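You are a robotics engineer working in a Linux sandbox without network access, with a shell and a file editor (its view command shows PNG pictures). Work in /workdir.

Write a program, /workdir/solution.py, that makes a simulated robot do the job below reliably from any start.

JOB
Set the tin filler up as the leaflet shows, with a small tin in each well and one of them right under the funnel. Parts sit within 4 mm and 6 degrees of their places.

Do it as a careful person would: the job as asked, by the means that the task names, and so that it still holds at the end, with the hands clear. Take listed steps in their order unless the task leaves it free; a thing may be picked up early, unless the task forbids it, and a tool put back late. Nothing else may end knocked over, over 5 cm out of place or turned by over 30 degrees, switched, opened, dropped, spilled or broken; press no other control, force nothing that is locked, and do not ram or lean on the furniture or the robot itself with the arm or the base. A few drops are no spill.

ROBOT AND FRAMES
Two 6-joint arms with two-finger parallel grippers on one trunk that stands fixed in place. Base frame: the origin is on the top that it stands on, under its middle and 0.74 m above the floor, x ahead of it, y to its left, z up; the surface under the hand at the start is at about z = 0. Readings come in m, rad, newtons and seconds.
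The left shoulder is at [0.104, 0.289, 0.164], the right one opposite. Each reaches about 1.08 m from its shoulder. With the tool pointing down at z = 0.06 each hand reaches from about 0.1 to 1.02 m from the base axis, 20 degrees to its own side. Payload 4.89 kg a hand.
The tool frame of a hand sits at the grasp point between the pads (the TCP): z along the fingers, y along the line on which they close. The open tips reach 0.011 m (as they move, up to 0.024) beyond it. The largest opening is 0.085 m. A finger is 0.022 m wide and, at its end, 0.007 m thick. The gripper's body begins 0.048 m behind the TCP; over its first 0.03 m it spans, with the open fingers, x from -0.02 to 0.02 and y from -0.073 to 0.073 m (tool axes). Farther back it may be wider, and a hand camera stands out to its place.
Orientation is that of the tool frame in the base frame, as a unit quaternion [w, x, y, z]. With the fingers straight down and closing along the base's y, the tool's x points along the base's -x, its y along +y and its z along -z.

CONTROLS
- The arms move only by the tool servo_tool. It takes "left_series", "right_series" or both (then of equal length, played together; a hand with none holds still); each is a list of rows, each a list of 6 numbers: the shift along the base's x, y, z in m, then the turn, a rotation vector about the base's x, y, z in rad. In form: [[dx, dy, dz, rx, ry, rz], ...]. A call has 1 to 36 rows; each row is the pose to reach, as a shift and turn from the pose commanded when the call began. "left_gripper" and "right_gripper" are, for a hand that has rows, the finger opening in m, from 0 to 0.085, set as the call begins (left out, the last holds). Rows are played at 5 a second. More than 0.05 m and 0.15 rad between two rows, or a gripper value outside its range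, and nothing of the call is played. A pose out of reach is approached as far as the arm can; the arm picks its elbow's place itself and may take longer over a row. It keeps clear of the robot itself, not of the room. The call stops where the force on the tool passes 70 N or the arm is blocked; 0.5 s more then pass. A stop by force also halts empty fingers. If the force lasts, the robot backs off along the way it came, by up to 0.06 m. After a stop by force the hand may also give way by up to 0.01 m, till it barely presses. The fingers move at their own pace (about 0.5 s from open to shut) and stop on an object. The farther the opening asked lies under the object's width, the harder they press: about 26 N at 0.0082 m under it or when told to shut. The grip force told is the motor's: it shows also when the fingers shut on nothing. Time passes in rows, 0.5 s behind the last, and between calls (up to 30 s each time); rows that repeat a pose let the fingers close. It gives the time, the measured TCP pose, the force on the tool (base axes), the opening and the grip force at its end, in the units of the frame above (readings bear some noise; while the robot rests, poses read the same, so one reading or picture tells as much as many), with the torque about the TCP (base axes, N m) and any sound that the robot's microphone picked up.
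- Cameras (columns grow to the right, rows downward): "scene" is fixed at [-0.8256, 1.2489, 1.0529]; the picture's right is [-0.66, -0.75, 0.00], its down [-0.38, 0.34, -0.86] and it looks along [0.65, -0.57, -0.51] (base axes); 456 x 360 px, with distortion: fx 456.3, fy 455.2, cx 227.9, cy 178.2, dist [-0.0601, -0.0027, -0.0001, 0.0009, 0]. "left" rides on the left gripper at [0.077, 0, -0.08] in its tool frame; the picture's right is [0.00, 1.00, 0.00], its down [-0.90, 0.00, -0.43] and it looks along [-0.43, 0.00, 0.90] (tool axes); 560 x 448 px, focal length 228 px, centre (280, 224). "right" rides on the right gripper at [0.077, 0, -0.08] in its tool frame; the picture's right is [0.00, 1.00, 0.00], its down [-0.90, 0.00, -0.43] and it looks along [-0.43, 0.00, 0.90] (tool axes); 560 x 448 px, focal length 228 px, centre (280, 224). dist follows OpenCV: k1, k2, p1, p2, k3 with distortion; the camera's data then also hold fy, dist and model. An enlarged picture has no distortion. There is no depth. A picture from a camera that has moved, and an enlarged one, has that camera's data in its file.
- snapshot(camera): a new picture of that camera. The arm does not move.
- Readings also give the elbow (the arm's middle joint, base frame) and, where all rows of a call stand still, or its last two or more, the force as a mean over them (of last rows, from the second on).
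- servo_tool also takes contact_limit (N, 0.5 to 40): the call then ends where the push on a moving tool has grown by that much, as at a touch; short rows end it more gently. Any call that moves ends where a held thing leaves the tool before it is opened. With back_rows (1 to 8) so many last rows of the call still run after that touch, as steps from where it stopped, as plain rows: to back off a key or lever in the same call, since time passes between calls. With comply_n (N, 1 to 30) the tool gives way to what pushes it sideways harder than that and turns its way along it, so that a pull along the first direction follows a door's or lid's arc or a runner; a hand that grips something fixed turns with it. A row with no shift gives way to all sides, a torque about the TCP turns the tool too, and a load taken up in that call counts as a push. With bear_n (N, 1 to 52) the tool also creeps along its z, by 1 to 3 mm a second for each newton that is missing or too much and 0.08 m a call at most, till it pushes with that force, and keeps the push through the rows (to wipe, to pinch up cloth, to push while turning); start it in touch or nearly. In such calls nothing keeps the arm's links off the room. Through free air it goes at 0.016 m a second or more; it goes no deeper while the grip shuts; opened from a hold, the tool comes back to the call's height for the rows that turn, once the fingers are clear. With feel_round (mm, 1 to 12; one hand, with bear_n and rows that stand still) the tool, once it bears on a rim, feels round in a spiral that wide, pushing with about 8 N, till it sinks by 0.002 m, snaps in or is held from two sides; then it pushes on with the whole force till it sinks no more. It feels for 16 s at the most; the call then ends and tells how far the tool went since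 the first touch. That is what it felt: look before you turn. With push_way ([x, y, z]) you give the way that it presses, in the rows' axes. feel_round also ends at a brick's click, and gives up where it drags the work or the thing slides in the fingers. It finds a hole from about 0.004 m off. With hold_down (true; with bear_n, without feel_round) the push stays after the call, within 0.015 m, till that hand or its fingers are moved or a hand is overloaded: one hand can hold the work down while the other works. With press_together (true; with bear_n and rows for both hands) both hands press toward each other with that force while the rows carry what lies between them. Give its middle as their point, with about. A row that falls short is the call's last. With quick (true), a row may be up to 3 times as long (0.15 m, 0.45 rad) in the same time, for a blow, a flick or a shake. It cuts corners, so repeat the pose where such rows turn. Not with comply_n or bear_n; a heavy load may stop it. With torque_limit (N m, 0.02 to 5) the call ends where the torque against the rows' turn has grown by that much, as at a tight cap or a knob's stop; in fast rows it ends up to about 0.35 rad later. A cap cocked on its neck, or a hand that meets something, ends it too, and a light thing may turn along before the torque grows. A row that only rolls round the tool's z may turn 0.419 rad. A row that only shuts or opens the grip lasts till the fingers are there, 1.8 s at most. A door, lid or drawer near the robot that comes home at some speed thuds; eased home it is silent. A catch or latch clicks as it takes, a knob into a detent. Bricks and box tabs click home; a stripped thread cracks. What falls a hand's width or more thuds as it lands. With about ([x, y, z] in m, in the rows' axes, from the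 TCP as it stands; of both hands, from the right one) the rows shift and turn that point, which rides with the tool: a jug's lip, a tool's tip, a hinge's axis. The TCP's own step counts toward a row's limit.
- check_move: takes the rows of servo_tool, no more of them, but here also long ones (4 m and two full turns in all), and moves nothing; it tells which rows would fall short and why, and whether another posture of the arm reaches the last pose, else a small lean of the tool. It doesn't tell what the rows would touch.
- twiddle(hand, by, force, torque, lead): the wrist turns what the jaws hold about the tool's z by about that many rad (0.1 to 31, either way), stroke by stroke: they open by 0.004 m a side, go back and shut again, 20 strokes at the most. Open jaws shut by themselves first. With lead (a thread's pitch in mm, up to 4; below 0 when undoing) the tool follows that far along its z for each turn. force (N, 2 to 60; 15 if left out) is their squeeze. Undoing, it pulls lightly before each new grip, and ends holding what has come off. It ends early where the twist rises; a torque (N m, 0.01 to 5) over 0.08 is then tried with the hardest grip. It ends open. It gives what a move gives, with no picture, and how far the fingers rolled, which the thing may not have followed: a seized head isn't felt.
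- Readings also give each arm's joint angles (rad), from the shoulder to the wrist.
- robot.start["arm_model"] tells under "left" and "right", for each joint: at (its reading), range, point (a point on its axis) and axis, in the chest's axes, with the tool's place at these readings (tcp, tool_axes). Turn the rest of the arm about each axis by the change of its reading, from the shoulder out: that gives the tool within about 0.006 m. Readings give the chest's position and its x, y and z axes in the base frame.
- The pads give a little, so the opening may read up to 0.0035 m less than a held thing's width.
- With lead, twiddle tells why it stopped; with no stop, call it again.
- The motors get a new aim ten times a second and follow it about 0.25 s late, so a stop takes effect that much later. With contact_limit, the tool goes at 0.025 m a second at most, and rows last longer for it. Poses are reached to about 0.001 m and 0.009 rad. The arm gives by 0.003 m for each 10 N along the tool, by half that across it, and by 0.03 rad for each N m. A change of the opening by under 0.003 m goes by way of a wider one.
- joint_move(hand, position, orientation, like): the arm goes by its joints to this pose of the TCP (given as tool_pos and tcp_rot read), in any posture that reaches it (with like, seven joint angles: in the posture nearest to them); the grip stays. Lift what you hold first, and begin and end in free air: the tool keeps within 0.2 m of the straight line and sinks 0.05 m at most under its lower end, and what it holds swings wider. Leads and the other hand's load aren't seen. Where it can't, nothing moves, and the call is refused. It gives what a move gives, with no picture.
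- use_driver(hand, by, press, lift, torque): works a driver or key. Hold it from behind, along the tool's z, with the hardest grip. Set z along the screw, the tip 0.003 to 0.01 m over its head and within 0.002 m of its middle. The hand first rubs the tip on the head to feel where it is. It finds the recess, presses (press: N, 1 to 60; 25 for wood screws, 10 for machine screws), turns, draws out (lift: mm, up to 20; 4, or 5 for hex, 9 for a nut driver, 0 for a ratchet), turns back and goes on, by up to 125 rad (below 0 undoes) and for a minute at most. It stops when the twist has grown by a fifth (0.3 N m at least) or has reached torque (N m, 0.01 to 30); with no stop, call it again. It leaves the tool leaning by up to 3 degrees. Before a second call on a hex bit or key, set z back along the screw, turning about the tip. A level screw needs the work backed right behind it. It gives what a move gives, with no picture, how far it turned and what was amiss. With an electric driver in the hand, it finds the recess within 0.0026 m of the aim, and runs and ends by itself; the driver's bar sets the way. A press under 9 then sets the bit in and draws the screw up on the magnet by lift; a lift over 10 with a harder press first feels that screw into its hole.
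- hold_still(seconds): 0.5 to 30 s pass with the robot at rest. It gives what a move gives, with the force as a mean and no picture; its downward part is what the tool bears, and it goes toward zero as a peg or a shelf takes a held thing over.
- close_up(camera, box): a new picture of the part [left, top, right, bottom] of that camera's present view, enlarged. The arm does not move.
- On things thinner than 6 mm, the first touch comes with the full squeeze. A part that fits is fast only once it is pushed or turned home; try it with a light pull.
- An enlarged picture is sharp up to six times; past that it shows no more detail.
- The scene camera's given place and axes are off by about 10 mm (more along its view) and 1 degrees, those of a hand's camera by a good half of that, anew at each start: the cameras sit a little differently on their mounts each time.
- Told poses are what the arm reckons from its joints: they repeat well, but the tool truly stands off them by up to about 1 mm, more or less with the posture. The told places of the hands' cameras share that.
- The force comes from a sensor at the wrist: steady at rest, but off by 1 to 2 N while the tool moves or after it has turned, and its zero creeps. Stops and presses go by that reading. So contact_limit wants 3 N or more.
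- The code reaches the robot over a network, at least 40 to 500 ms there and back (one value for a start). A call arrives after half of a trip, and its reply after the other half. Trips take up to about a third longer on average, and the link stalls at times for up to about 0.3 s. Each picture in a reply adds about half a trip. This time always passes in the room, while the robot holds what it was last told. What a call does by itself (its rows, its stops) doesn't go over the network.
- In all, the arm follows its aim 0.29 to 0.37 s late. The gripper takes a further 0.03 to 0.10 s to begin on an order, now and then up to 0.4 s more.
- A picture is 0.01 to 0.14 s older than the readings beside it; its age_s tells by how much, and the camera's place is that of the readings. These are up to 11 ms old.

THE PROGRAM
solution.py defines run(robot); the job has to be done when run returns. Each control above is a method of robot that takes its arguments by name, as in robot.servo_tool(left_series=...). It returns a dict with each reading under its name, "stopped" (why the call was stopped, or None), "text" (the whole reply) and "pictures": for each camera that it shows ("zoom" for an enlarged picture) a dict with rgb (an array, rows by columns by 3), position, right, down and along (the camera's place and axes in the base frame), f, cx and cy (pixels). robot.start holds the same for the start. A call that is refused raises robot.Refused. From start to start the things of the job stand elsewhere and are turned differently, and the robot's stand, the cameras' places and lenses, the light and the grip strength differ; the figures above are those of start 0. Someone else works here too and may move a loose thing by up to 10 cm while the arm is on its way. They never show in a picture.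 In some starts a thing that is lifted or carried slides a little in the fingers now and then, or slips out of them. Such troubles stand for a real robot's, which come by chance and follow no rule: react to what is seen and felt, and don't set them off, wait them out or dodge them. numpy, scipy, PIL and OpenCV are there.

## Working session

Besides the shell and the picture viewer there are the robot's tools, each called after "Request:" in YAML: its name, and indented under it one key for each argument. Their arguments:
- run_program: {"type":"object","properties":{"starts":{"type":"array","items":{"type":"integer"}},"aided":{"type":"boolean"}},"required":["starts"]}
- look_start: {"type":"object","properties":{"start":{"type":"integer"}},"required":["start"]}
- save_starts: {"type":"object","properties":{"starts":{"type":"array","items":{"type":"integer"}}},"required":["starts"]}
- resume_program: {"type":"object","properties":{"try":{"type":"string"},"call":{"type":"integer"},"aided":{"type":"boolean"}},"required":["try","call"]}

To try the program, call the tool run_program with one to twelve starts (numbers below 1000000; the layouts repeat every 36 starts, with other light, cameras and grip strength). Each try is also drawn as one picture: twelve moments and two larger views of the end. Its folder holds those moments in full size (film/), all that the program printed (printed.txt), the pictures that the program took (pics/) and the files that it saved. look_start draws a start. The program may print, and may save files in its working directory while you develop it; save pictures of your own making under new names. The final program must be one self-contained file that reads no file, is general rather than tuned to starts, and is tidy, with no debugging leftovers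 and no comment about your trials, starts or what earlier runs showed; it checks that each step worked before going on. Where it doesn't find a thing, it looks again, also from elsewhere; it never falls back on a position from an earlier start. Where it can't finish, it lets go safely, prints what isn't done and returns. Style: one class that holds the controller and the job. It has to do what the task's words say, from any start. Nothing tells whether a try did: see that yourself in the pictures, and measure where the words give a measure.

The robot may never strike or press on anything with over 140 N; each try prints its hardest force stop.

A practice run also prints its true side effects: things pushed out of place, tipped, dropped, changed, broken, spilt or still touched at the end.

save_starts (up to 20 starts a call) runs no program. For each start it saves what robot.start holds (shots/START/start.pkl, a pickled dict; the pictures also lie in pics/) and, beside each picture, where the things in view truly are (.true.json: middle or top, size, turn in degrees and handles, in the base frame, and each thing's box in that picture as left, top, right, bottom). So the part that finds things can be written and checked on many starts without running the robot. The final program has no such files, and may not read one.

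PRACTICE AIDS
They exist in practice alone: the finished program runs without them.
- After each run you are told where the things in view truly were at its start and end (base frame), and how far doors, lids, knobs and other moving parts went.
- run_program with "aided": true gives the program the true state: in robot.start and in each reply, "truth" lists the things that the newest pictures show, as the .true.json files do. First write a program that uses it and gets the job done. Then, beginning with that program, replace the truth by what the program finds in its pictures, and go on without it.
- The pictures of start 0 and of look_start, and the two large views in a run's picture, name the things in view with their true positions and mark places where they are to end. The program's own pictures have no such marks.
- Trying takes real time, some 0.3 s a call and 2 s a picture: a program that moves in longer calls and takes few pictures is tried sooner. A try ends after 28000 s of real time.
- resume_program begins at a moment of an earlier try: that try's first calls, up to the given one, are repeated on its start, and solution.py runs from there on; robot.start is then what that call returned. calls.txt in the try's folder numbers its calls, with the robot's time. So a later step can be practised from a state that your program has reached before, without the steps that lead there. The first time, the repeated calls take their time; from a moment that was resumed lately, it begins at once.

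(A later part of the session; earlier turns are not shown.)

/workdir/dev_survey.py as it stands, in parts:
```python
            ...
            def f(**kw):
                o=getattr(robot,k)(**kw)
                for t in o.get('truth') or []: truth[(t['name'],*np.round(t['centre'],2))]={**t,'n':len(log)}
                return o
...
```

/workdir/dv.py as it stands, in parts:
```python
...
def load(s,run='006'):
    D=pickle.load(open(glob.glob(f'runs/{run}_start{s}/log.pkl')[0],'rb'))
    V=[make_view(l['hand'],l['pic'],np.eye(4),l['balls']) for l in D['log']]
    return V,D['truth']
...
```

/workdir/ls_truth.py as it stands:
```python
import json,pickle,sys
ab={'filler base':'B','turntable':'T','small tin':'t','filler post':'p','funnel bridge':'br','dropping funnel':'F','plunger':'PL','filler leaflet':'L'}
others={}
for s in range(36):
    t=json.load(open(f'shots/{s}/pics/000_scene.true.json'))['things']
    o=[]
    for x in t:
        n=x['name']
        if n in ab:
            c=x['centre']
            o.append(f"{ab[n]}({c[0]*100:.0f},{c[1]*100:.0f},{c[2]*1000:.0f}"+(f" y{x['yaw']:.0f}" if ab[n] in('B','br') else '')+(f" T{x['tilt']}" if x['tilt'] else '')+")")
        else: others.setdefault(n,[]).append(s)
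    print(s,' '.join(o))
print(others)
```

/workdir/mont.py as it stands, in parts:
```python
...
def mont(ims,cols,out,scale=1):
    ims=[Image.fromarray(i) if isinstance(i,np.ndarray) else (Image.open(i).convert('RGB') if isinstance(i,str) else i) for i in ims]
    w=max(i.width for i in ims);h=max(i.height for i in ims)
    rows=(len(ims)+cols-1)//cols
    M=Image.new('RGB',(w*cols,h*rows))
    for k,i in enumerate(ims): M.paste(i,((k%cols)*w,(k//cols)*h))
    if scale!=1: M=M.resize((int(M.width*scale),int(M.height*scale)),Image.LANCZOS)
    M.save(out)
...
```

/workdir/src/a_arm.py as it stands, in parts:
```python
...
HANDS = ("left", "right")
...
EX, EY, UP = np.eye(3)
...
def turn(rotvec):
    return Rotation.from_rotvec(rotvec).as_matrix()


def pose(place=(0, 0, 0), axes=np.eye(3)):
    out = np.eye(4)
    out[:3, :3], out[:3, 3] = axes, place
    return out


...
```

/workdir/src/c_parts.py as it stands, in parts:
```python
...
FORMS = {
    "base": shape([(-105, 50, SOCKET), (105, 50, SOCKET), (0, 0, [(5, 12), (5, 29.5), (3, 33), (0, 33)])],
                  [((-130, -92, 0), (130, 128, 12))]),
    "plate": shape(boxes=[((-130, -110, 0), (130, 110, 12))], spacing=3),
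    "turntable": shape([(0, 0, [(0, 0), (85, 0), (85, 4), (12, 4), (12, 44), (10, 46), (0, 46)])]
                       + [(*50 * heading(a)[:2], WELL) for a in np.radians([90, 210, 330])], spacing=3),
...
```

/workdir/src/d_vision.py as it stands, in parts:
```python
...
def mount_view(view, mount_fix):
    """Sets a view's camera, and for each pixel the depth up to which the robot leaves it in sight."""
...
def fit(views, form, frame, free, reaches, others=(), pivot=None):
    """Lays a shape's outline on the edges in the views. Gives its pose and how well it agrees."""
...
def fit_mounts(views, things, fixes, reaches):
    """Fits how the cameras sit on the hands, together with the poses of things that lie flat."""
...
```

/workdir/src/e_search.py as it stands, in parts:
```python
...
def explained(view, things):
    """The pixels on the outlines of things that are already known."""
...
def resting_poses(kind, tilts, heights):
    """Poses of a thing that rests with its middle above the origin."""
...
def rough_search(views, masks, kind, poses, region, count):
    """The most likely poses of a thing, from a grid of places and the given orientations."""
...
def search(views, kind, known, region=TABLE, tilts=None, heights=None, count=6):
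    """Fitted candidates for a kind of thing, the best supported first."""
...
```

```bash
cd /workdir && cat src/f_control.py dv.py t1.py dev_survey.py build.py mont.py
```

```text
# ---------------------------------------------------------------- the controller and the job

MAST = [((0, 0, -0.01), (0, 0, 0.02), 0.055), ((0, 0, 0.07), (-0.12, 0, 0.08), 0.045),
        ((-0.02, 0, 0.09), (-0.115, 0, 1.0), 0.035), ((-0.1, 0, 0.92), (0, 0, 1.1), 0.08)]
ROOM_LOW, ROOM_HIGH = np.array([-0.48, -0.95, 0.0]), np.array([0.7, 0.92, 1.1])
PARKED = [np.array([pan, -0.9, 1.5, 0.6, np.pi / 2, 0.0]) for pan in (0.0, 0.5, -0.5, 1.0, -0.9, 1.5, -1.25)]
PATCHES = [np.array([x, y, 0.02]) for x in (0.15, 0.42) for y in (-0.28, 0.04, 0.36)]
STATIONS = [(0.41, 0.36, 0.0), (0.4, 0.26, 2.6), (0.28, 0.04, 1.57), (0.26, -0.24, -1.3)]


class Setback(Exception):
    """A step did not work and may be tried again."""


class TinFiller:
    def __init__(self, robot):
        self.robot = robot
        self.now = robot.start
        self.fixes = {hand: np.eye(4) for hand in HANDS}
        self.held = {hand: None for hand in HANDS}
        self.things = {}
        self.clutter = 0.13
        self.random = np.random.default_rng(1)

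    # ------------------------------------------------------------ readings

    def tool(self, hand):
        return pose(self.now[hand + "_tool_pos"], Rotation.from_quat(np.roll(self.now[hand + "_tcp_rot"], -1)).as_matrix())

    def joints(self, hand):
        exact = arm_joints(hand, self.tool(hand))[0]
        return np.delete(self.now[hand + "_joint angles"], 2) if np.isnan(exact).any() else exact

    def width(self, hand):
        return float(np.clip(self.now[hand + "_width"], 0, 0.085))

    def carried(self, hand):
        """Balls in the tool frame that cover the hand and what it holds."""
        hold = self.held[hand]
        balls = hand_balls(self.width(hand))
        return np.r_[balls, load_balls(hold.thing.form, hold.grip)] if hold else balls

    def robot_balls(self, hand):
        centres, radii, _ = arm_balls(hand, self.joints(hand), hand_balls(self.width(hand)))
        return np.c_[centres[0], radii]

    # ------------------------------------------------------------ keeping clear

    def surroundings(self, hand, leave_out=(), other_arm=True):
        """What an arm has to keep clear of: points on the things, and links of the robot."""
        leave_out = [*leave_out, self.held[hand] and self.held[hand].thing]
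        points = [apply(thing.pose, thing.form.skin) for thing in self.things.values()
                  if not any(thing is other for other in leave_out)]
        if "leaflet" not in self.things:
            points += [apply(pose([0.485, y, 0], LEAFLET_SLOPE), FORMS["leaflet"].skin[::5]) for y in (-0.33, 0)]
        other = OTHER[hand]
        links = arm_chain(other, self.joints(other))[1]
        wrist = apply(self.tool(other), [[0, 0.04, -0.06], [0, -0.04, -0.06], [0.08, 0, -0.1], [-0.03, 0, -0.1],
                                         [0, 0.04, -0.005], [0, -0.04, -0.005]])
        links = links + [(a, b, 0.04) for a, b in wrist.reshape(3, 2, 3)] if other_arm else links[:2]
        return Record(tree=cKDTree(np.concatenate(points), balanced_tree=False), links=links + MAST)

    def slack(self, hand, joints, carried, around, close=False):
        """For each row of joint angles, the least room beyond the safety margins (below 0: too near)."""
        centres, radii, owners = arm_balls(hand, joints, carried)
        margins = np.where(owners <= 3, 0.003, 0.012)
        if close:
            margins = np.where(owners < 9, margins, np.where(radii < 0.0055, 0.0, np.where(radii < 0.01, 0.002, 0.005)))
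        gaps = np.full(centres.shape[:2], 0.05)
        for group in (radii < 0.02, (radii >= 0.02) & (owners >= 2)):
            low = group & (centres[..., 2] - radii < 0.3)
            gaps[low] = (around.tree.query(centres[low], distance_upper_bound=radii[group].max() + 0.025)[0]
                         - np.broadcast_to(radii + margins, low.shape)[low])
        floor = np.where(owners <= 3, -1, margins + 0.001 if close else self.clutter)
        gaps = np.minimum(gaps, centres[..., 2] - radii - floor)
        gaps = np.minimum(gaps, np.minimum(centres - ROOM_LOW, ROOM_HIGH - centres)[..., :2].min(2) - radii)
        least = np.minimum(gaps.min(1), 0.05)
        coarse = (owners >= 2) & ((radii > 0.0075) | (np.arange(len(radii)) % 5 == 0))
        own_links = arm_chain(hand, joints)[1][:6]
        for links, movers in ((around.links, coarse), (own_links, coarse & (owners >= 8))):
            for link in links:
                least = np.minimum(least, link_gap(centres[:, movers], radii[movers], link) - (0.01 if close else 0.02))
        return least

    def route(self, hand, goal):
        """Joint angles along a clear way to the goal, or None."""
        start, carried, around = self.joints(hand), self.carried(hand), self.surroundings(hand)
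        ends = self.slack(hand, [start, goal], carried, around)

        def leg(a, b):
            return np.linspace(a, b, int(np.abs((b - a) * [1, 1, 0.8, 0.5, 0.5, 0.25]).sum() / 0.03) + 2)

        def clear(a, b):
            rows = leg(a, b)
            near_end = [np.minimum(0, least - 0.002 + 0.02 * np.abs(rows - end).sum(1))
                        for end, least in zip((start, goal), ends)]
            wanted = np.minimum(*near_end)
            return all((self.slack(hand, rows[pick], carried, around) >= wanted[pick]).all()
                       for pick in (slice(None, None, 6), slice(None)))

        def raised(joints, height):
            tool = arm_chain(hand, joints)[0][0]
            return arm_joints(hand, shifted(tool, UP * max(height - tool[2, 3], 0)))[0]

        def detours():
            yield []
            for height in (0.22, 0.3, 0.38, 0.46):
                yield [raised(start, height), raised(goal, height)]
            for attempt in range(150):
                middle = start + (goal - start) * self.random.random(6)
                middle = np.clip(middle + self.random.normal(size=6) * (0.1 + attempt / 300), JOINT_LOW, JOINT_HIGH)
                height = self.random.uniform(0.1, 0.45)
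                yield [raised(start, height), middle, raised(goal, height)]

        for stops in detours():
            stops = [start, *(stop for stop in stops if not np.isnan(stop).any()), goal]
            if all(clear(a, b) for a, b in zip(stops, stops[1:])):
                return np.concatenate([leg(a, b) for a, b in zip(stops, stops[1:])])
        return None

    def arm_gap(self, hand, joints, carried, other_joints):
        """The least distance between an arm in any of these postures and the other arm."""
        centres, radii, owners = arm_balls(hand, joints, carried)
        others, other_radii, _ = arm_balls(OTHER[hand], other_joints, self.carried(OTHER[hand]))
        gaps = np.linalg.norm(centres[:, owners >= 2, None] - others[0], axis=3)
        return (gaps - radii[owners >= 2, None] - other_radii).min()

    def parkings(self, hand, joints, carried):
        """Folded postures of the other arm that leave room for these postures, the best first."""
        other = OTHER[hand]
        around, bare, now = self.surroundings(other, other_arm=False), self.carried(other), self.joints(other)
        found = []
        for parked in PARKED:
            gap = self.arm_gap(hand, joints, carried, parked)
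            sweep = np.linspace(np.r_[now[0], parked[1:]], parked, 12)[1:]
            if gap > 0.02 and self.slack(other, sweep, bare, around).min() >= 0:
                found.append((0.01 * abs(parked[0] - now[0]) - min(gap, 0.08), parked))
        return [parked for _, parked in sorted(found, key=lambda entry: entry[0])]

    def make_way(self, hand, joints, carried, always=False):
        """Folds the other arm away if it is near these postures."""
        other = OTHER[hand]
        if not always and self.arm_gap(hand, joints, carried, self.joints(other)) > 0.07:
            return
        for parked in self.parkings(hand, joints, carried):
            way = self.route(other, parked)
            if way is not None:
                return self.follow(other, arm_chain(other, way)[0])
        if self.arm_gap(hand, joints, carried, self.joints(other)) < 0.02:
            raise Setback(f"the {other} arm cannot make way")

    # ------------------------------------------------------------ moving

    def servo(self, hand, rows, **options):
        try:
            self.now = self.robot.servo_tool(**{hand + "_series": np.asarray(rows).tolist()}, **options)
        except self.robot.Refused as refusal:
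            raise Setback(f"a move was refused: {refusal}") from None
        if self.held[hand]:
            self.held[hand].thing.pose = self.tool(hand) @ self.held[hand].grip
        return self.now["stopped"]

    def follow(self, hand, tools, pace=1.0):
        """Takes the tool along closely spaced poses, starting and ending softly."""
        tools = list(tools)
        while tools:
            start, rows, lengths = self.tool(hand), [np.zeros(6)], [0.0]
            while tools and lengths[-1] < 28 and np.linalg.norm(rows[-1][3:]) < 2.7:
                rows.append(difference(start, tools.pop(0)))
                move = rows[-1] - rows[-2]
                lengths.append(lengths[-1] + max(np.linalg.norm(move[:3]) / 0.045, np.linalg.norm(move[3:]) / 0.14) / pace)
            count = int(lengths[-1]) + 3
            speeds = np.minimum(np.minimum(np.arange(count) + 1, count - np.arange(count)), 3)
            marks = np.cumsum(speeds) / speeds.sum() * lengths[-1]
            stopped = self.servo(hand, np.transpose([np.interp(marks, lengths, column) for column in np.transpose(rows)]))
            if stopped:
                raise Setback(stopped)

    def travel(self, hand, tool):
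        """Takes the tool to a pose through free air."""
        goal = arm_joints(hand, tool)[0]
        if np.isnan(goal).any():
            raise Setback(f"a pose is out of the {hand} arm's reach")
        self.make_way(hand, [goal], self.carried(hand))
        way = self.route(hand, goal)
        if way is None and not self.held[OTHER[hand]]:
            self.make_way(hand, [goal], self.carried(hand), always=True)
            way = self.route(hand, goal)
        if way is None:
            raise Setback(f"the {hand} arm finds no clear way")
        self.follow(hand, arm_chain(hand, way)[0], 0.7 if self.held[hand] else 1.0)

    # ------------------------------------------------------------ looking

    def look(self, hand, point=None, radius=None):
        """A view from a hand's camera: the whole picture, or one enlarged around a point."""
        if point is None:
            picture = self.robot.snapshot(camera=hand)["pictures"][hand]
        else:
            local = apply(inverse(self.tool(hand) @ CAMERA_MOUNT @ self.fixes[hand]), point)
            half = PICTURE / 2 * np.clip(radius / max(local[2], 0.01) * FOCAL / 224, 1 / 6, 1)
            middle = np.clip(local[:2] / max(local[2], 0.01) * FOCAL + PICTURE / 2, half, PICTURE - half)
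            box = np.r_[middle - half, middle + half].round().astype(int).tolist()
            picture = self.robot.close_up(camera=hand, box=box)["pictures"]["zoom"]
        return make_view(hand, picture, self.fixes[hand], np.concatenate([self.robot_balls(h) for h in HANDS]))

    def survey(self):
        """Wide and enlarged views of the whole table from several places, with both hands."""
        wide, close = [], []
        for hand, side in zip(HANDS, (1, -1)):
            other = OTHER[hand]
            way = self.route(other, PARKED[4 if other == "right" else 3])
            if way is not None:
                self.follow(other, arm_chain(other, way)[0])
            for x, y, yaw in STATIONS:
                axes = tool_down(-side * yaw)
                eye = np.array([x, side * y, 0.41])
                self.travel(hand, pose(eye - axes @ CAMERA_MOUNT[:3, 3], axes))
                wide.append(self.look(hand))
                for patch in PATCHES:
                    if unit(eye - patch)[2] > 0.72 and 50 < project(wide[-1], patch)[0][1] < 300:
                        close.append(self.look(hand, patch, 0.19))
        return wide, close
import pickle,time,glob,os
for f in ('a_arm','b_shape','c_parts','d_vision','e_search'):
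    if os.path.exists(f'/workdir/src/{f}.py'): exec(compile(open(f'/workdir/src/{f}.py').read(),f,'exec'))
from mont import mont
np.set_printoptions(precision=4,suppress=True,linewidth=170)
def rballs(r):
    out=[]
    for h in HANDS:
        c,rad,_=arm_balls(h,np.delete(r[h+'_joint angles'],2),hand_balls(min(r[h+'_width'],0.085)))
        out.append(np.c_[c[0],rad])
    return np.concatenate(out)
def draw(view,items,scale=1):
    im=cv2.resize(view.rgb,None,fx=scale,fy=scale,interpolation=cv2.INTER_CUBIC)
    for k,(form,T) in enumerate(items):
        m=edge_matches(view,form,T,0.001,[x for j,x in enumerate(items) if j!=k],2000)
        if m is None: continue
        for p,a in zip(m.pixels,agreement(m)):
            cv2.circle(im,tuple((((p+.5)*scale-.5)*16).round().astype(int)),10,(0,255,255) if a>0.4 else (255,0,255),-1,cv2.LINE_AA,4)
    return im[::-1,::-1].copy()
KN={'filler base':'base','turntable':'turntable','small tin':'tin','filler post':'post','funnel bridge':'bridge','dropping funnel':'funnel','plunger':'plunger','grey parts tray':'grey tray','black parts tray':'black tray','filler leaflet':'leaflet'}
def load(s,run='006'):
    D=pickle.load(open(glob.glob(f'runs/{run}_start{s}/log.pkl')[0],'rb'))
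    V=[make_view(l['hand'],l['pic'],np.eye(4),l['balls']) for l in D['log']]
    return V,D['truth']
def err(t,truth):
    c=apply(t.pose,t.form.middle); k='base' if t.kind=='plate' else t.kind
    cs=[x for x in truth if KN.get(x['name'])==k]
    if not cs: return 'none'
    x=min(cs,key=lambda x:np.linalg.norm(c-x['centre']))
    return f"{np.linalg.norm(c-x['centre'])*1000:.1f}mm/{np.degrees(tilt_of(t.pose))-x['tilt']:.0f}"
from dv import *
import sys
for s in map(int,sys.argv[1:]):
    V,truth=load(s); wide=[v for v in V if v.f<230]; t0=time.time()
    P=rough_search(wide,[explained(v,[]) for v in wide],'plate',resting_poses('plate',[0],[0]),TABLE,3)
    print(s,[err(Record(kind='plate',form=FORMS['plate'],pose=p),truth) for p in P],round(time.time()-t0,1),end=' ')
    t=Record(kind='plate',form=FORMS['plate'],pose=P[0]); fx={h:np.eye(4) for h in HANDS}
    fit_mounts(V,[t],fx,[0.02,0.012,0.006,0.003,0.0015])
    print(err(t,truth),round(fit(V,t.form,t.pose,FLAT,()).score,2),*[difference(np.eye(4),fx[h]).round(4)*1000 for h in HANDS],round(time.time()-t0,1))

import pickle,time
def run(robot):
    global make_view
    x=TinFiller(robot); log=[]; truth={}
    mv=make_view
    def rec(hand,picture,fix,balls):
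        log.append(dict(hand=hand,pic=picture,balls=balls)); return mv(hand,picture,fix,balls)
    make_view=rec
    class R:
        Refused=robot.Refused
        def __getattr__(s,k):
            def f(**kw):
                o=getattr(robot,k)(**kw)
                for t in o.get('truth') or []: truth[(t['name'],*np.round(t['centre'],2))]={**t,'n':len(log)}
                return o
            return f
    x.robot=R()
    try: x.survey()
    finally: pickle.dump(dict(log=log,truth=list(truth.values())),open('log.pkl','wb'))
    print(len(log),round(time.process_time()))
import sys,glob
parts=[open(f).read() for f in sorted(glob.glob('/workdir/src/*.py'))]+[open(f).read() for f in sys.argv[1:]]
open('/workdir/solution.py','w').write(''.join(parts))
import py_compile; py_compile.compile('/workdir/solution.py',doraise=True)
import sys,pickle,numpy as np
from PIL import Image
def mont(ims,cols,out,scale=1):
    ims=[Image.fromarray(i) if isinstance(i,np.ndarray) else (Image.open(i).convert('RGB') if isinstance(i,str) else i) for i in ims]
    w=max(i.width for i in ims);h=max(i.height for i in ims)
    rows=(len(ims)+cols-1)//cols
    M=Image.new('RGB',(w*cols,h*rows))
    for k,i in enumerate(ims): M.paste(i,((k%cols)*w,(k//cols)*h))
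    if scale!=1: M=M.resize((int(M.width*scale),int(M.height*scale)),Image.LANCZOS)
    M.save(out)
if __name__=='__main__':
    mont(sys.argv[4:],int(sys.argv[2]),sys.argv[1],float(sys.argv[3]))
```

```bash
cd /workdir && cat pfit.py geo2.py fake.py; ls runs | head -50; python3 ls_truth.py | cut -c1-260 | head -40
```

```text
from dv import *
def pfit(V,things,fx,reaches):
    mount=freedom([0.004,0.004,0.01],0.008)
    for reach in reaches:
        n=12
        for t in things:
            t.form=t.fn(**t.p); t.at=n; n+=t.free.shape[1]+len(t.p)
            t.pert=[t.fn(**{**t.p,k:t.p[k]+0.02}) for k in t.p]
        M=[];S=[]
        for v in V:
            for t in things:
                m=edge_matches(v,t.form,t.pose,reach,[(o.form,o.pose) for o in things if o is not t],600)
                if m is None or (np.median(m.pixel)>t.px): continue
                rows=np.zeros((len(m.points),n))
                local,normals=apply(inverse(v.camera),m.points),m.normals@v.camera[:3,:3]
                f=6*HANDS.index(v.hand); rows[:,f:f+6]=-np.c_[normals,np.cross(local,normals)]@mount
                k=t.free.shape[1]
                rows[:,t.at:t.at+k]=np.c_[m.normals,np.cross(m.points-t.pose[:3,3],m.normals)]@t.free
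                eye=apply(inverse(t.pose),v.camera[:3,3])
                for j,F in enumerate(t.pert):
                    P,_=outline(F,eye); d,i=cKDTree(P).query(m.local)
                    rows[:,t.at+k+j]=np.where(d<5e-5,((P[i]-m.local)@t.pose[:3,:3].T*m.normals).sum(1)/0.02,0)*1.0
                M.append(m);S.append(rows)
        step=solve_matches(M,np.concatenate(S),np.zeros(n),reach)
        for i,h in enumerate(HANDS): fx[h]=fx[h]@stepped(np.eye(4),mount@step[6*i:6*i+6])
        for v in V: v.camera=v.told@fx[v.hand]
        for t in things:
            k=t.free.shape[1]; t.pose=stepped(t.pose,t.free@step[t.at:t.at+k])
            for j,key in enumerate(t.p): t.p[key]+=step[t.at+k+j]
            t.form=t.fn(**t.p)
    for h in HANDS: print(h,difference(np.eye(4),fx[h]))
    for t in things: print(t.name,t.pose[:3,3],np.degrees([yaw_of(t.pose),tilt_of(t.pose)]),{k:round(float(v),2) for k,v in t.p.items()})
FLAT=freedom([0.01,0.01,0],[0,0,0.05]); XY=freedom([0.01,0.01,0],0); AX=freedom(0.005,0.05)
def thing(name,fn,p,at,yaw=0,free=FLAT,px=0.0006,R=None):
    return Record(name=name,fn=fn,p={k:float(v) for k,v in p.items()},form=fn(**p),pose=pose(at,turn(UP*np.radians(yaw)) if R is None else R),free=free,px=px)
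def base(th,sx,sy,ro,rc,ri,zc,py,pr,pt,ph,pc):
    s=[(ro,th),(ro,36),(rc,36),(ri,zc),(ri,th)]
    return shape([(-sx,sy,s),(sx,sy,s),(0,py,[(pr,th),(pr,pc),(pt,ph),(0,ph)])],[((-130,-110,0),(130,110,th))],2)
def table(R,th,wr,ro,ri,wh,kr,kc,kt):
    return shape([(0,0,[(0,0),(R,0),(R,th),(kr,th),(kr,kc),(kt,46),(0,46)])]+[(wr*np.cos(a),wr*np.sin(a),[(ro,th),(ro,wh),(ri,wh),(ri,th)]) for a in np.radians([0,120,240])])
def tin(rb,rt,ri,rf,zs,rn): return shape([(0,0,[(0,0),(rb-1,0),(rb,1),(rb,zs),(rn,zs+1),(rt,20),(ri,20),(ri,2.5),(rf,1),(0,1)])])
def post(r,zs,rp,zc,rt): return shape([(0,0,[(0,0),(r-2,0),(r,2),(r,zs),(rp,zs),(rp,zc),(rt,101),(0,101)])],spacing=1)
def bridge(ro,rc,ri,zc,ex,eo,ec,ei,ez,w):
    e=[(ei,0),(eo,0),(eo,12),(ec,12),(ei,ez),(ei,0)]
    return shape([(0,0,[(ri,0),(ro,0),(ro,12),(rc,12),(ri,zc),(ri,0)]),(ex,0,e),(-ex,0,e)],[((36,-w,0),(96,w,12)),((-96,-w,0),(-36,w,12))])
def funnel(r,ri,rf,z0,z1): return shape([(0,0,[(0,0),(5,0),(5,18),(r,z0),(rf,z0),(rf,z1),(r,z1),(r,105),(ri,105),(ri,z0),(0,15)])])
def plunger(rt,zt,rr,z0,r0,z1,r1,z2,r2,z3,r3,z4,z5,r5,z6,r6,z7,r7):
    return shape([(0,0,[(0,0),(rt,0),(rr,zt),(rr,z0),(r0,z0),(r1,z1),(r1,z2),(r2,z2),(r2,z3),(r3,z4),(rr,z4),(rr,z5),(r5,z5),(r6,z6),(r6,z7),(r7,115),(0,115)])],spacing=1.5)
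def cup(ro,ri,h): return shape([(0,0,[(ro,5),(ro,h),(ri,h),(ri,5)])])
def tray(w,h): return shape([],[((-120,-150,0),(120,-150+w,h)),((-120,150-w,0),(120,150,h)),((-120,-150,0),(-120+w,150,h)),((120-w,-150,0),(120,150,h))],4)
from geo1 import *
from pfit import *
fx={'left':stepped(np.eye(4),np.array([-0.0026,0.0035,0.0096,0.001,0.0106,0.0049])),'right':stepped(np.eye(4),np.array([-0.0014,0.002,0.0169,-0.008,-0.0026,-0.0027]))}
V={i:make_view(l['hand'],l['pic'],fx[l['hand']],rballs(l['read'])) for i,l in enumerate(L) if l['hand']!='scene'}
w=onz(V[11],[398,252],0.019)-[0.415,-0.195,0]; print(w,np.hypot(*w[:2]))
a,b=onz(V[15],[176,417],0.029),onz(V[15],[402,96],0.029); print(a,b,np.linalg.norm(a-b))
T=[thing('base',base,dict(th=12,sx=105,sy=32,ro=14,rc=11,ri=8.5,zc=33,py=-20,pr=5,pt=3,ph=32,pc=29),[0.3543,0.0948,0],-90.1,px=0.001),
thing('table',table,dict(R=85,th=6,wr=52,ro=31,ri=27.5,wh=14,kr=11,kc=44,kt=10),[0.415,-0.195,0.005],np.degrees(np.arctan2(w[1],w[0]))),
thing('tin',tin,dict(rb=26,rt=25,ri=24,rf=22.5,zs=12,rn=25),[0.273,-0.195,0.005],free=XY,px=0.0003),
thing('post',post,dict(r=8,zs=84,rp=5,zc=98,rt=3),[0.249,0.341,0.005],free=XY,px=0.0004),
thing('post',post,dict(r=8,zs=84,rp=5,zc=98,rt=3),[0.251,0.401,0.005],free=XY,px=0.0004),
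thing('bridge',bridge,dict(ro=38,rc=30.5,ri=28,zc=9.5,ex=105,eo=14,ec=8,ei=5.5,ez=9.5,w=11),[0.365,0.481,0.017],-3,px=0.0008),
thing('funnel',funnel,dict(r=27,ri=25,rf=32.5,z0=56,z1=60),[0.45,0.357,0.007],free=freedom(0.005,0)),
thing('plunger',plunger,dict(rt=1.5,zt=4,rr=3,z0=74,r0=21,z1=77,r1=24,z2=84,r2=29,z3=87,r3=27,z4=89,z5=97,r5=11,z6=99,r6=13,z7=113,r7=11),a,R=swing(UP,unit(b-a)),free=AX),
thing('cupF',cup,dict(ro=32.5,ri=28,h=63),[0.45,0.357,0],free=XY,px=0.001),
thing('cupP',cup,dict(ro=29.5,ri=25,h=90),[0.345,0.362,0],free=XY,px=0.001),
thing('hold',cup,dict(ro=13,ri=9.5,h=25),[0.249,0.341,0],free=XY),
thing('hold',cup,dict(ro=13,ri=9.5,h=25),[0.251,0.401,0],free=XY),
thing('tray',tray,dict(w=4,h=12),[0.362,0.411,0],-93,px=0.001),
thing('tray',tray,dict(w=4,h=12),[0.365,-0.195,0],-90,px=0.001),
]
VV=list(V.values())
for t in T[1:]:
    vs=[v for v in VV if np.linalg.norm(v.camera[:3,3]-t.pose[:3,3])/v.f<t.px*1.2]
    r=fit(vs,t.form,t.pose,t.free,[0.004,0.002],[(o.form,o.pose) for o in T if o is not t]); t.pose=r.pose; print(t.name,r.score)
pfit(VV,T,fx,[0.003,0.002,0.002,0.0015,0.001,0.001])
it=[(t.form,t.pose) for t in T]
mont([draw(V[i],it) for i in (12,13,15,16,18,23,25,31,32)],3,'v/a.png')
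pickle.dump(fx,open('fx27.pkl','wb'))
# kinematic stand-in for dry runs of the planner
import pickle,sys,time
exec(open('solution.py').read())
class Fake:
    class Refused(Exception): pass
    def __init__(s,n): s.start=pickle.load(open(f'shots/{n}/start.pkl','rb')); s.now=dict(s.start); s.t=0; s.calls=0
    def servo_tool(s,**kw):
        h='left' if 'left_series' in kw else 'right'; rows=np.array(kw[h+'_series']); assert len(rows)<=36
        d=np.diff(np.r_[np.zeros((1,6)),rows],axis=0); assert np.linalg.norm(d[:,:3],axis=1).max()<0.05 and np.linalg.norm(d[:,3:],axis=1).max()<0.15
        T=pose(s.now[h+'_tool_pos'],Rotation.from_quat(np.roll(s.now[h+'_tcp_rot'],-1)).as_matrix()); T=stepped(T,rows[-1])
        s.now=dict(s.now); s.now[h+'_tool_pos']=T[:3,3]; s.now[h+'_tcp_rot']=np.roll(Rotation.from_matrix(T[:3,:3]).as_quat(),1); s.t+=len(rows)/5+0.5; s.calls+=1
        if h+'_gripper' in kw: s.now[h+'_width']=kw[h+'_gripper']
        return s.now
    def snapshot(s,camera,box=None):
        h=camera;T=pose(s.now[h+'_tool_pos'],Rotation.from_quat(np.roll(s.now[h+'_tcp_rot'],-1)).as_matrix())@CAMERA_MOUNT
        p={**s.start['pictures'][h],'position':T[:3,3],'right':T[:3,0],'down':T[:3,1],'along':T[:3,2]}
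        return {'pictures':{h:p,'zoom':p}}
    close_up=snapshot
if __name__=='__main__':
  for n in (0,5,6,7,8,10,28):
    r=Fake(n);x=TinFiller(r);t=time.time();w,c=x.survey();print(n,len(w),len(c),r.t,r.calls,time.time()-t)
003_start0
003_start2
004_start0
004_start1
004_start6
005_start27
006_start0
006_start10
006_start11
006_start12
006_start15
006_start2
006_start20
006_start21
006_start24
006_start26
006_start7
006_start8
0 B(31,9,18 y9) T(42,-20,28) t(27,-12,15) t(16,-17,10) t(25,-28,15) p(26,40,56) p(26,34,56) br(37,48,23 y-2) F(34,26,33 T96) L(64,-10,133)
1 B(36,10,18 y-90) T(42,-22,28) t(13,-5,10) t(28,-21,15) t(13,-25,10) p(26,40,56) p(26,34,56) br(34,48,23 y-8) F(49,29,58) L(64,-10,133)
2 B(37,4,18 y-90) T(42,-24,28) t(18,-10,10) t(10,-20,10) t(25,-30,15) p(25,33,56) p(26,27,56) br(18,26,12 y89 T9) F(45,31,60) PL(32,26,34 T90) L(64,-15,133)
3 B(32,-1,18 y-94) T(42,-30,28) t(13,-21,10) t(16,-34,10) t(27,-37,15) p(28,28,56) p(28,22,56) br(38,37,23 y2) F(43,20,58) L(64,-23,133)
4 B(33,8,18 y-94) T(42,-22,28) t(12,-6,10) t(7,-21,10) t(27,-27,15) p(27,38,56) p(28,32,56) br(37,48,23 y5) F(47,37,60) PL(4,14,29 T90) L(64,-10,133)
5 B(38,10,18 y-94) T(40,-21,28) t(26,-15,15) t(26,-22,15) t(27,-30,15) p(25,31,56) br(43,49,20 y-176 T5) F(45,34,60) PL(20,15,29 T90) L(64,-4,133)
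6 B(32,7,18 y175) T(36,-24,28) t(12,-7,10) t(22,-32,15) p(21,34,56) p(20,28,56) br(32,42,23 y-2) F(41,30,60) PL(30,30,65) L(59,-16,133)
7 B(26,-5,18 y-166) T(36,-34,28) t(10,-25,10) t(22,-42,15) p(22,18,56) br(34,31,23 y-4) F(42,19,60) PL(32,19,65) L(59,-26,133)
8 B(32,6,18 y-84) T(36,-24,28) t(20,-16,15) t(22,-24,15) t(3,-28,10) p(22,33,56) p(22,27,56) br(32,42,23 y4) F(42,31,60) PL(13,3,29 T90) L(59,-16,133)
9 B(38,-2,18 y171) T(42,-30,28) t(27,-22,15) t(9,-22,10) t(25,-30,15) p(26,27,56) br(26,39,20 y-179 T3) F(46,23,60) PL(8,20,29 T90) L(64,-20,133)
10 B(37,5,18 y-91) T(38,-23,28) t(24,-15,15) t(15,-18,10) t(23,-30,15) p(28,33,56) p(27,27,56) br(49,40,21 y-18 T4) F(39,21,34 T75) PL(16,21,29 T90) L(60,-27,133)
11 B(34,8,18 y-85) T(42,-20,28) t(14,-14,10) t(27,-20,15) t(27,-27,15) p(25,38,56) p(25,32,56) br(25,46,21 y-9 T4) F(40,25,30 T72) PL(31,31,34 T90) L(64,-10,133)
12 B(26,10,18 y-19) T(42,-20,28) t(14,-10,10) t(12,-24,10) t(27,-27,15) p(26,38,56) p(26,32,56) br(37,47,23 y1) F(57,20,53) PL(36,35,65) L(64,-10,133)
13 B(40,9,18 y-95) T(42,-20,28) t(18,-5,10) t(27,-20,15) t(14,-23,10) p(25,40,56) p(25,34,56) br(37,47,23 y-5) F(50,29,58) PL(14,27,29 T90) L(64,-10,133)
14 B(32,-2,18 y-89) T(42,-30,28) t(12,-25,10) t(27,-37,15) p(28,28,56) p(28,22,56) br(37,36,23 y-4) F(51,16,29 T73) L(65,-23,133)
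15 B(35,10,18 y89) T(42,-18,28) t(28,-11,15) t(15,-9,10) t(12,-24,10) p(26,37,56) p(26,31,56) br(36,46,23 y0) F(56,37,27 T64) PL(35,34,65) L(64,-10,133)
16 B(41,1,18 y-92) T(42,-28,28) t(27,-28,15) br(38,37,23 y0) F(39,17,34 T77) PL(16,28,29 T90) L(64,-20,133)
17 B(36,10,18 y-93) T(41,-21,28) t(19,-4,10) t(27,-22,15) t(11,-28,10) p(26,38,56) p(26,32,56) br(30,47,18 y-177 T10) F(46,36,60) L(64,-10,133)
18 B(23,10,18 y-159) T(42,-20,28) t(27,-12,15) t(16,-13,10) t(17,-22,10) p(26,37,56) p(26,31,56) br(36,46,23 y0) F(51,29,58) PL(44,10,29 T90) L(64,-10,133)
19 B(26,11,18 y177) T(42,-20,28) t(27,-12,15) t(12,-10,10) t(9,-24,10) p(29,38,56) p(29,32,56) br(29,47,21 y-164 T4) F(49,35,60) PL(48,21,29 T90) L(64,-10,133)
20 B(21,8,18 y-5) T(41,-21,28) t(27,-12,15) t(27,-27,15) p(26,37,56) p(26,31,56) br(36,46,23 y0) F(46,25,53) PL(30,31,24 T72) L(64,-8,133)
21 B(36,9,18 y-86) T(42,-20,28) t(18,1,10) p(28,39,56) p(28,33,56) br(39,48,23 y2) F(48,36,60) PL(18,26,40 T123) L(65,-10,133)
22 B(39,-3,18 y-179) T(43,-34,28) t(15,-20,10) t(17,-30,10) p(28,28,56) p(28,22,56) br(39,36,23 y-2) F(48,15,53) PL(37,24,65) L(64,-20,133)
23 B(40,-1,18 y-91) T(42,-30,28) t(17,-18,10) t(27,-30,15) p(26,27,56) p(26,21,56) br(36,36,23 y0) F(50,18,58) PL(16,28,29 T90) L(65,-22,133)
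24 B(30,-3,18 y174) T(42,-33,28) t(25,-33,15) t(27,-40,15) p(28,27,56) p(28,21,56) br(34,37,21 y176 T5) F(44,13,29 T72) PL(8,26,29 T90) L(65,-22,133)
25 B(29,12,18 y87) T(42,-24,28) t(28,-22,15) t(27,-29,15) p(26,38,56) p(26,32,56) br(38,46,23 y-2) F(51,28,58) PL(48,17,29 T90) L(64,-10,133)
26 B(28,0,18 y-98) T(43,-29,28) t(30,-32,15) t(18,-35,10) p(26,27,56) p(26,21,56) br(41,32,20 y12 T13) F(55,5,53) L(64,-22,133)
27 B(36,10,18 y-90) T(42,-20,28) t(16,-16,10) t(27,-20,15) p(25,40,56) p(25,34,56) br(36,48,23 y-3) F(45,36,60) PL(15,7,29 T90) L(64,-10,133)
28 B(34,-8,18 y-1) T(36,-34,28) t(14,-20,10) t(9,-29,10) t(22,-42,15) p(21,17,56) br(32,32,23 y-1) F(41,20,60) PL(8,25,29 T90) L(59,-26,133)
29 B(34,9,18 y-94) T(42,-20,28) t(16,-5,10) t(18,-14,10) t(27,-27,15) p(25,38,56) p(25,32,56) br(28,48,21 y0 T4) F(51,24,30 T74) PL(34,34,65) L(64,-10,133)
30 B(33,1,18 y-175) T(42,-30,28) t(28,-23,15) t(19,-21,10) t(27,-37,15) p(28,28,56) p(28,22,56) br(40,36,23 y-1) F(48,24,60) PL(17,28,29 T90) L(64,-29,133)
31 B(38,6,18 y-87) T(42,-24,28) t(12,-22,10) t(27,-31,15) p(26,32,56) p(26,26,56) br(36,40,23 y0) F(46,28,60) L(64,-16,133)
32 B(35,-2,18 y-94) T(42,-30,28) t(16,-18,10) t(11,-27,10) t(27,-37,15) p(27,29,56) p(26,23,56) br(38,37,23 y-3) F(46,24,60) PL(36,25,65) L(65,-22,133)
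33 B(36,8,18 y-87) T(40,-22,28) t(18,-4,10) t(26,-23,15) t(26,-30,15) p(26,37,56) p(26,31,56) br(19,40,12 y-86 T9) F(46,33,60) PL(33,48,34 T90) L(63,-14,133)
34 B(36,10,18 y-90) T(42,-20,28) t(27,-20,15) t(15,-22,10) p(27,39,56) p(27,33,56) br(39,46,23 y-6) F(47,34,60) PL(15,28,29 T90) L(64,-10,133)
35 B(30,-0,18 y-10) T(42,-30,28) t(27,-22,15) p(28,30,56) p(28,24,56) br(36,39,23 y175) F(48,26,60) PL(5,15,29 T90) L(64,-20,133)
{'black parts tray': [0, 1, 2, 3, 4, 5, 6, 7, 8, 9, 11, 12, 13, 14, 15, 16, 17, 18, 19, 20, 21, 22, 23, 24, 25, 26, 27, 28, 29, 30, 31, 32, 33, 34, 35], 'pink sock': [0, 0, 1, 1, 2, 2, 3, 3, 4, 4, 5, 5, 6, 6, 7, 8, 8, 9, 9, 10, 10, 11, 11, 12, 13, 13, 14, 14, 
```

View /workdir/start0/pics/000_scene.png

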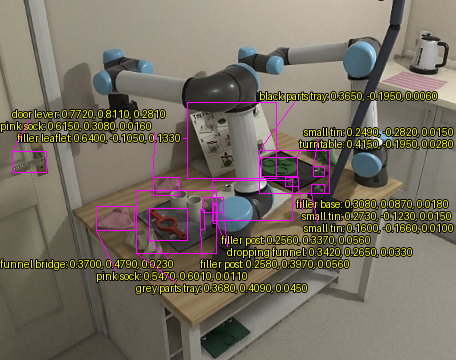

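```bash
cd /workdir && cat > t2.py <<'E'
from dv import *
import sys
def calibrated(s,run='006'):
    V,truth=load(s,run); wide=[v for v in V if v.f<230]
    P=rough_search(wide,[explained(v,[]) for v in wide],'plate',resting_poses('plate',[0],[0]),TABLE,3)
    t=Record(kind='plate',form=FORMS['plate'],pose=P[0]); fx={h:np.eye(4) for h in HANDS}
    fit_mounts(V,[t],fx,[0.02,0.012,0.006,0.003,0.0015])
    for v in V: mount_view(v,fx[v.hand]); v.ridges=None
    return V,truth,t,fx
if __name__=='__main__':
    V,truth,t,fx=calibrated(11)
    mont([v.rgb[::-1,::-1] for v in V if v.f<230],4,'v/a.png',0.8)
    mont([v.rgb[::-1,::-1] for v in V if v.f>230],6,'v/b.png',0.55)
E
python3 t2.py
```

```text
(no output)
```

View /workdir/v/a.png

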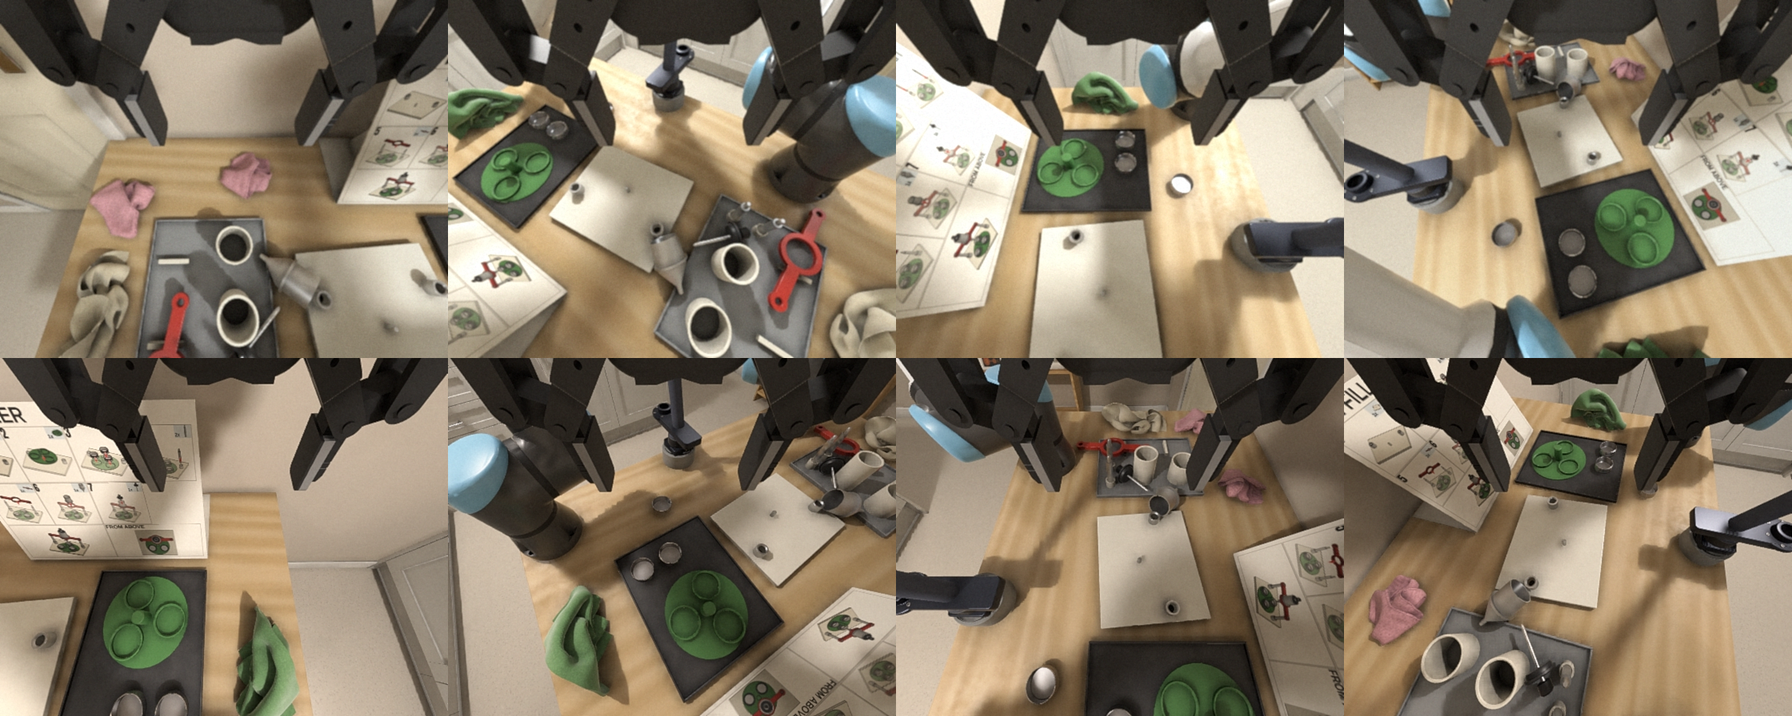

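View /workdir/v/b.png

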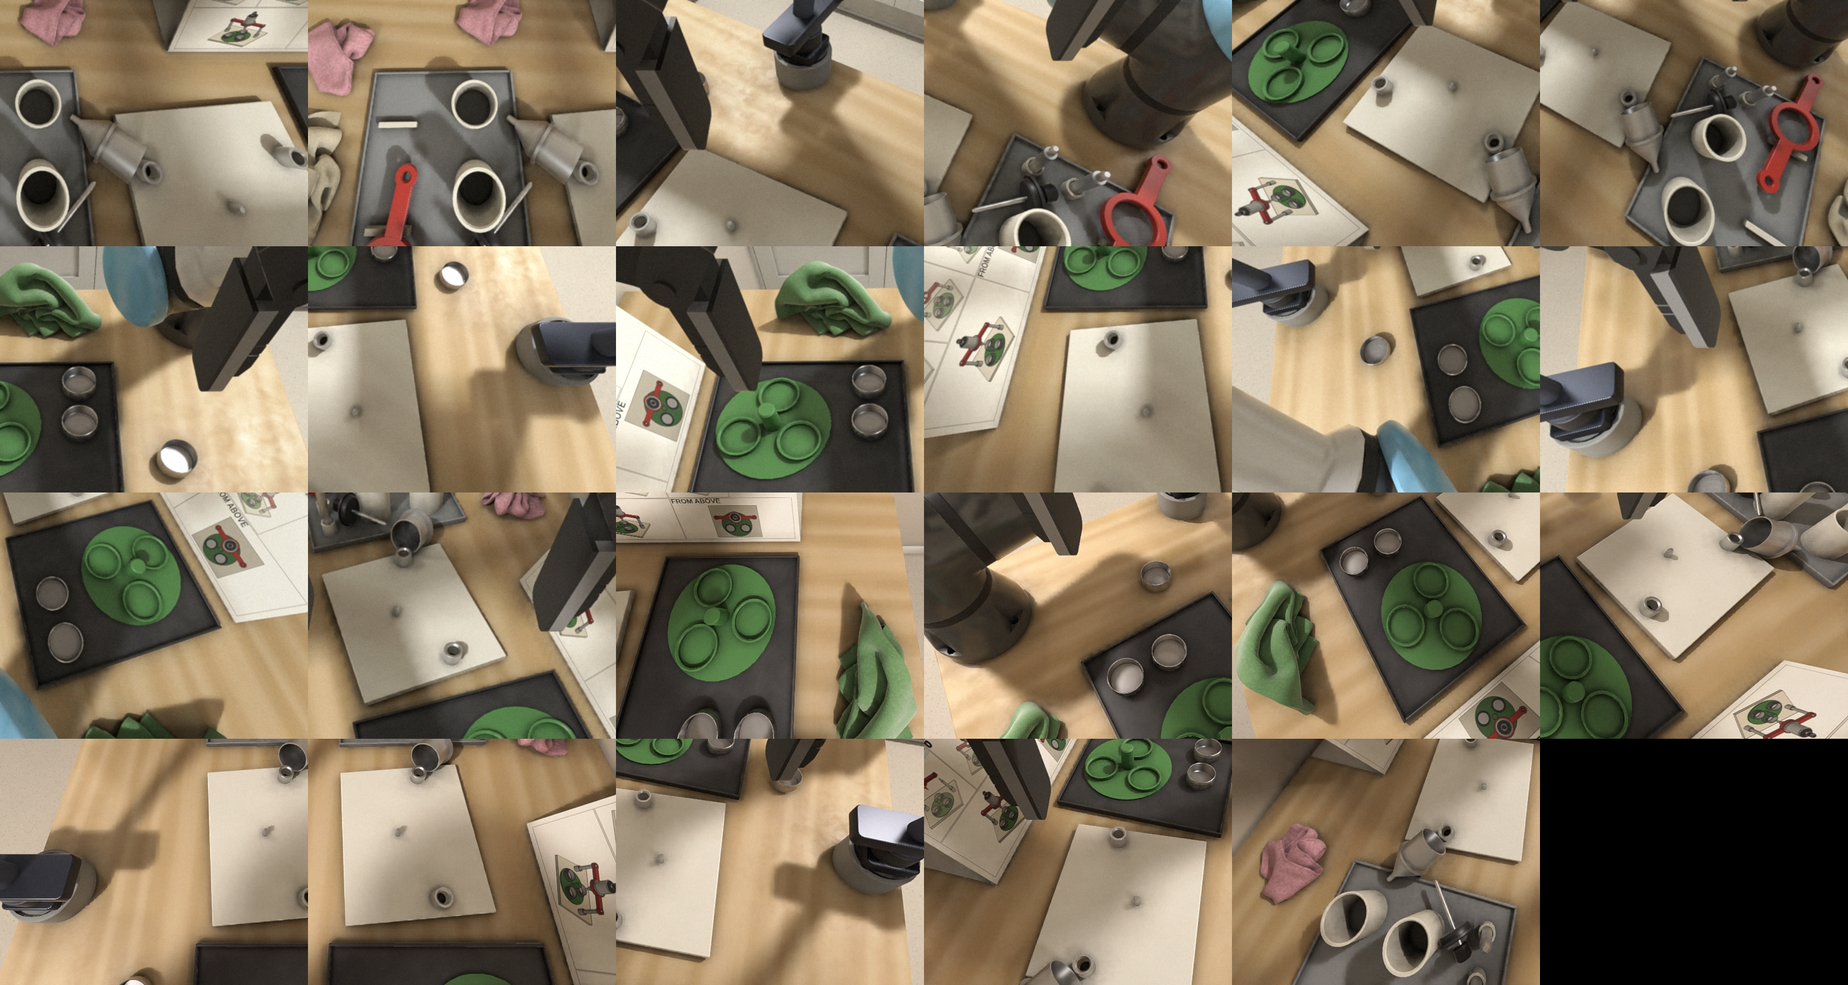

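```bash
cd /workdir && cat > t3.py <<'E'
from t2 import *
for s in map(int,sys.argv[1:]):
    V,truth,t,fx=calibrated(s); wide=[v for v in V if v.f<230]; close=[v for v in V if v.f>230]
    t0=time.time()
    R=[fit(close,FORMS['base'],t.pose@pose(axes=turn(UP*a))@pose([0,-0.018,0]),FLAT,(0.002,)) for a in (0,np.pi)]
    b=Record(kind='base',form=FORMS['base'],pose=max(R,key=lambda r:r.score).pose)
    print('start',s,'base',[round(r.score,2) for r in R],err(b,truth))
    known=[b]
    for kind,vs,n in [('leaflet',wide,1),('grey tray',wide,1),('black tray',wide,1),('turntable',wide,1),('bridge',wide,1),('tin',close,3),('funnel',close,1),('post',close,2),('plunger',close,1)]:
        t0=time.time()
        F=search(vs,kind,known,count=n+4)
        print('  ',kind,[(round(float(f.support),2),err(f,truth)) for f in F[:n+3]],round(time.time()-t0,1))
        known+=F[:n]
E
python3 t3.py 0 11
```

```text
start 0 base [np.float64(0.62), np.float64(0.5)] 0.9mm/0
   leaflet [(0.59, '27.5mm/63'), (0.59, '27.5mm/63'), (0.43, '28.2mm/63'), (0.38, '73.3mm/63')] 0.7
   grey tray [(0.23, '0.7mm/0'), (0.18, '1.6mm/0'), (0.15, '604.1mm/0'), (0.14, '601.5mm/0')] 2.3
   black tray [(0.23, '3.0mm/0'), (0.22, '2.9mm/0'), (0.15, '24.3mm/0'), (0.13, '114.1mm/0')] 1.6
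   turntable [(0.32, '2.2mm/0'), (0.32, '2.1mm/0'), (0.12, '49.8mm/3'), (0.11, '48.9mm/5')] 1.3
   bridge [(0.24, '3.7mm/0'), (0.0, '409.2mm/8'), (0.0, '1012.4mm/0'), (0.0, '973.7mm/8')] 3.3
   tin [(0.36, '1.2mm/2'), (0.35, '3.1mm/2'), (0.35, '1.5mm/2'), (0.17, '200.4mm/4'), (0.09, '379.3mm/7'), (0.0, '419.4mm/0')] 1.2
   funnel [(0.34, '2.4mm/-0'), (0.14, '41.0mm/-6'), (0.14, '60.1mm/-16'), (0.02, '409.6mm/0')] 6.0
   post [(0.21, '834.7mm/4'), (0.19, '250.7mm/2'), (0.18, '245.0mm/2'), (0.18, '329.2mm/4'), (0.1, '127.4mm/1')] 1.1
   plunger [(0.31, '2.4mm/0'), (0.1, '702.7mm/-0'), (0.08, '753.1mm/5'), (0.04, '513.7mm/0')] 7.4
start 11 base [np.float64(0.54), np.float64(0.38)] 0.8mm/0
   leaflet [(0.48, '26.6mm/63'), (0.48, '26.6mm/63'), (0.47, '26.6mm/63'), (0.33, '73.2mm/63')] 0.6
   grey tray [(0.21, '0.4mm/0'), (0.16, '591.4mm/0'), (0.16, '591.5mm/0'), (0.11, '4.1mm/0')] 2.4
   black tray [(0.26, '1.8mm/0'), (0.25, '1.9mm/0'), (0.16, '95.4mm/0'), (0.15, '54.2mm/0')] 1.3
   turntable [(0.29, '1.8mm/1'), (0.29, '1.8mm/1'), (0.12, '49.7mm/1'), (0.12, '50.1mm/4')] 1.5
   bridge [(0.2, '1.2mm/0'), (0.05, '208.7mm/-2'), (0.04, '206.5mm/4'), (0.03, '186.5mm/6')] 4.6
   tin [(0.35, '1.9mm/1'), (0.33, '1.1mm/3'), (0.32, '1.0mm/4'), (0.18, '218.1mm/4'), (0.09, '570.3mm/7'), (0.06, '499.8mm/5')] 1.4
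   funnel [(0.29, '3.1mm/-1'), (0.18, '784.9mm/22'), (0.17, '515.1mm/-1'), (0.09, '57.0mm/27')] 6.1
   post [(0.2, '246.0mm/2'), (0.19, '821.7mm/3'), (0.18, '267.6mm/1'), (0.15, '330.2mm/4'), (0.13, '268.9mm/3')] 1.2
   plunger [(0.23, '6.4mm/0'), (0.17, '570.9mm/30'), (0.11, '611.3mm/-11'), (0.08, '746.9mm/34')] 8.5
```

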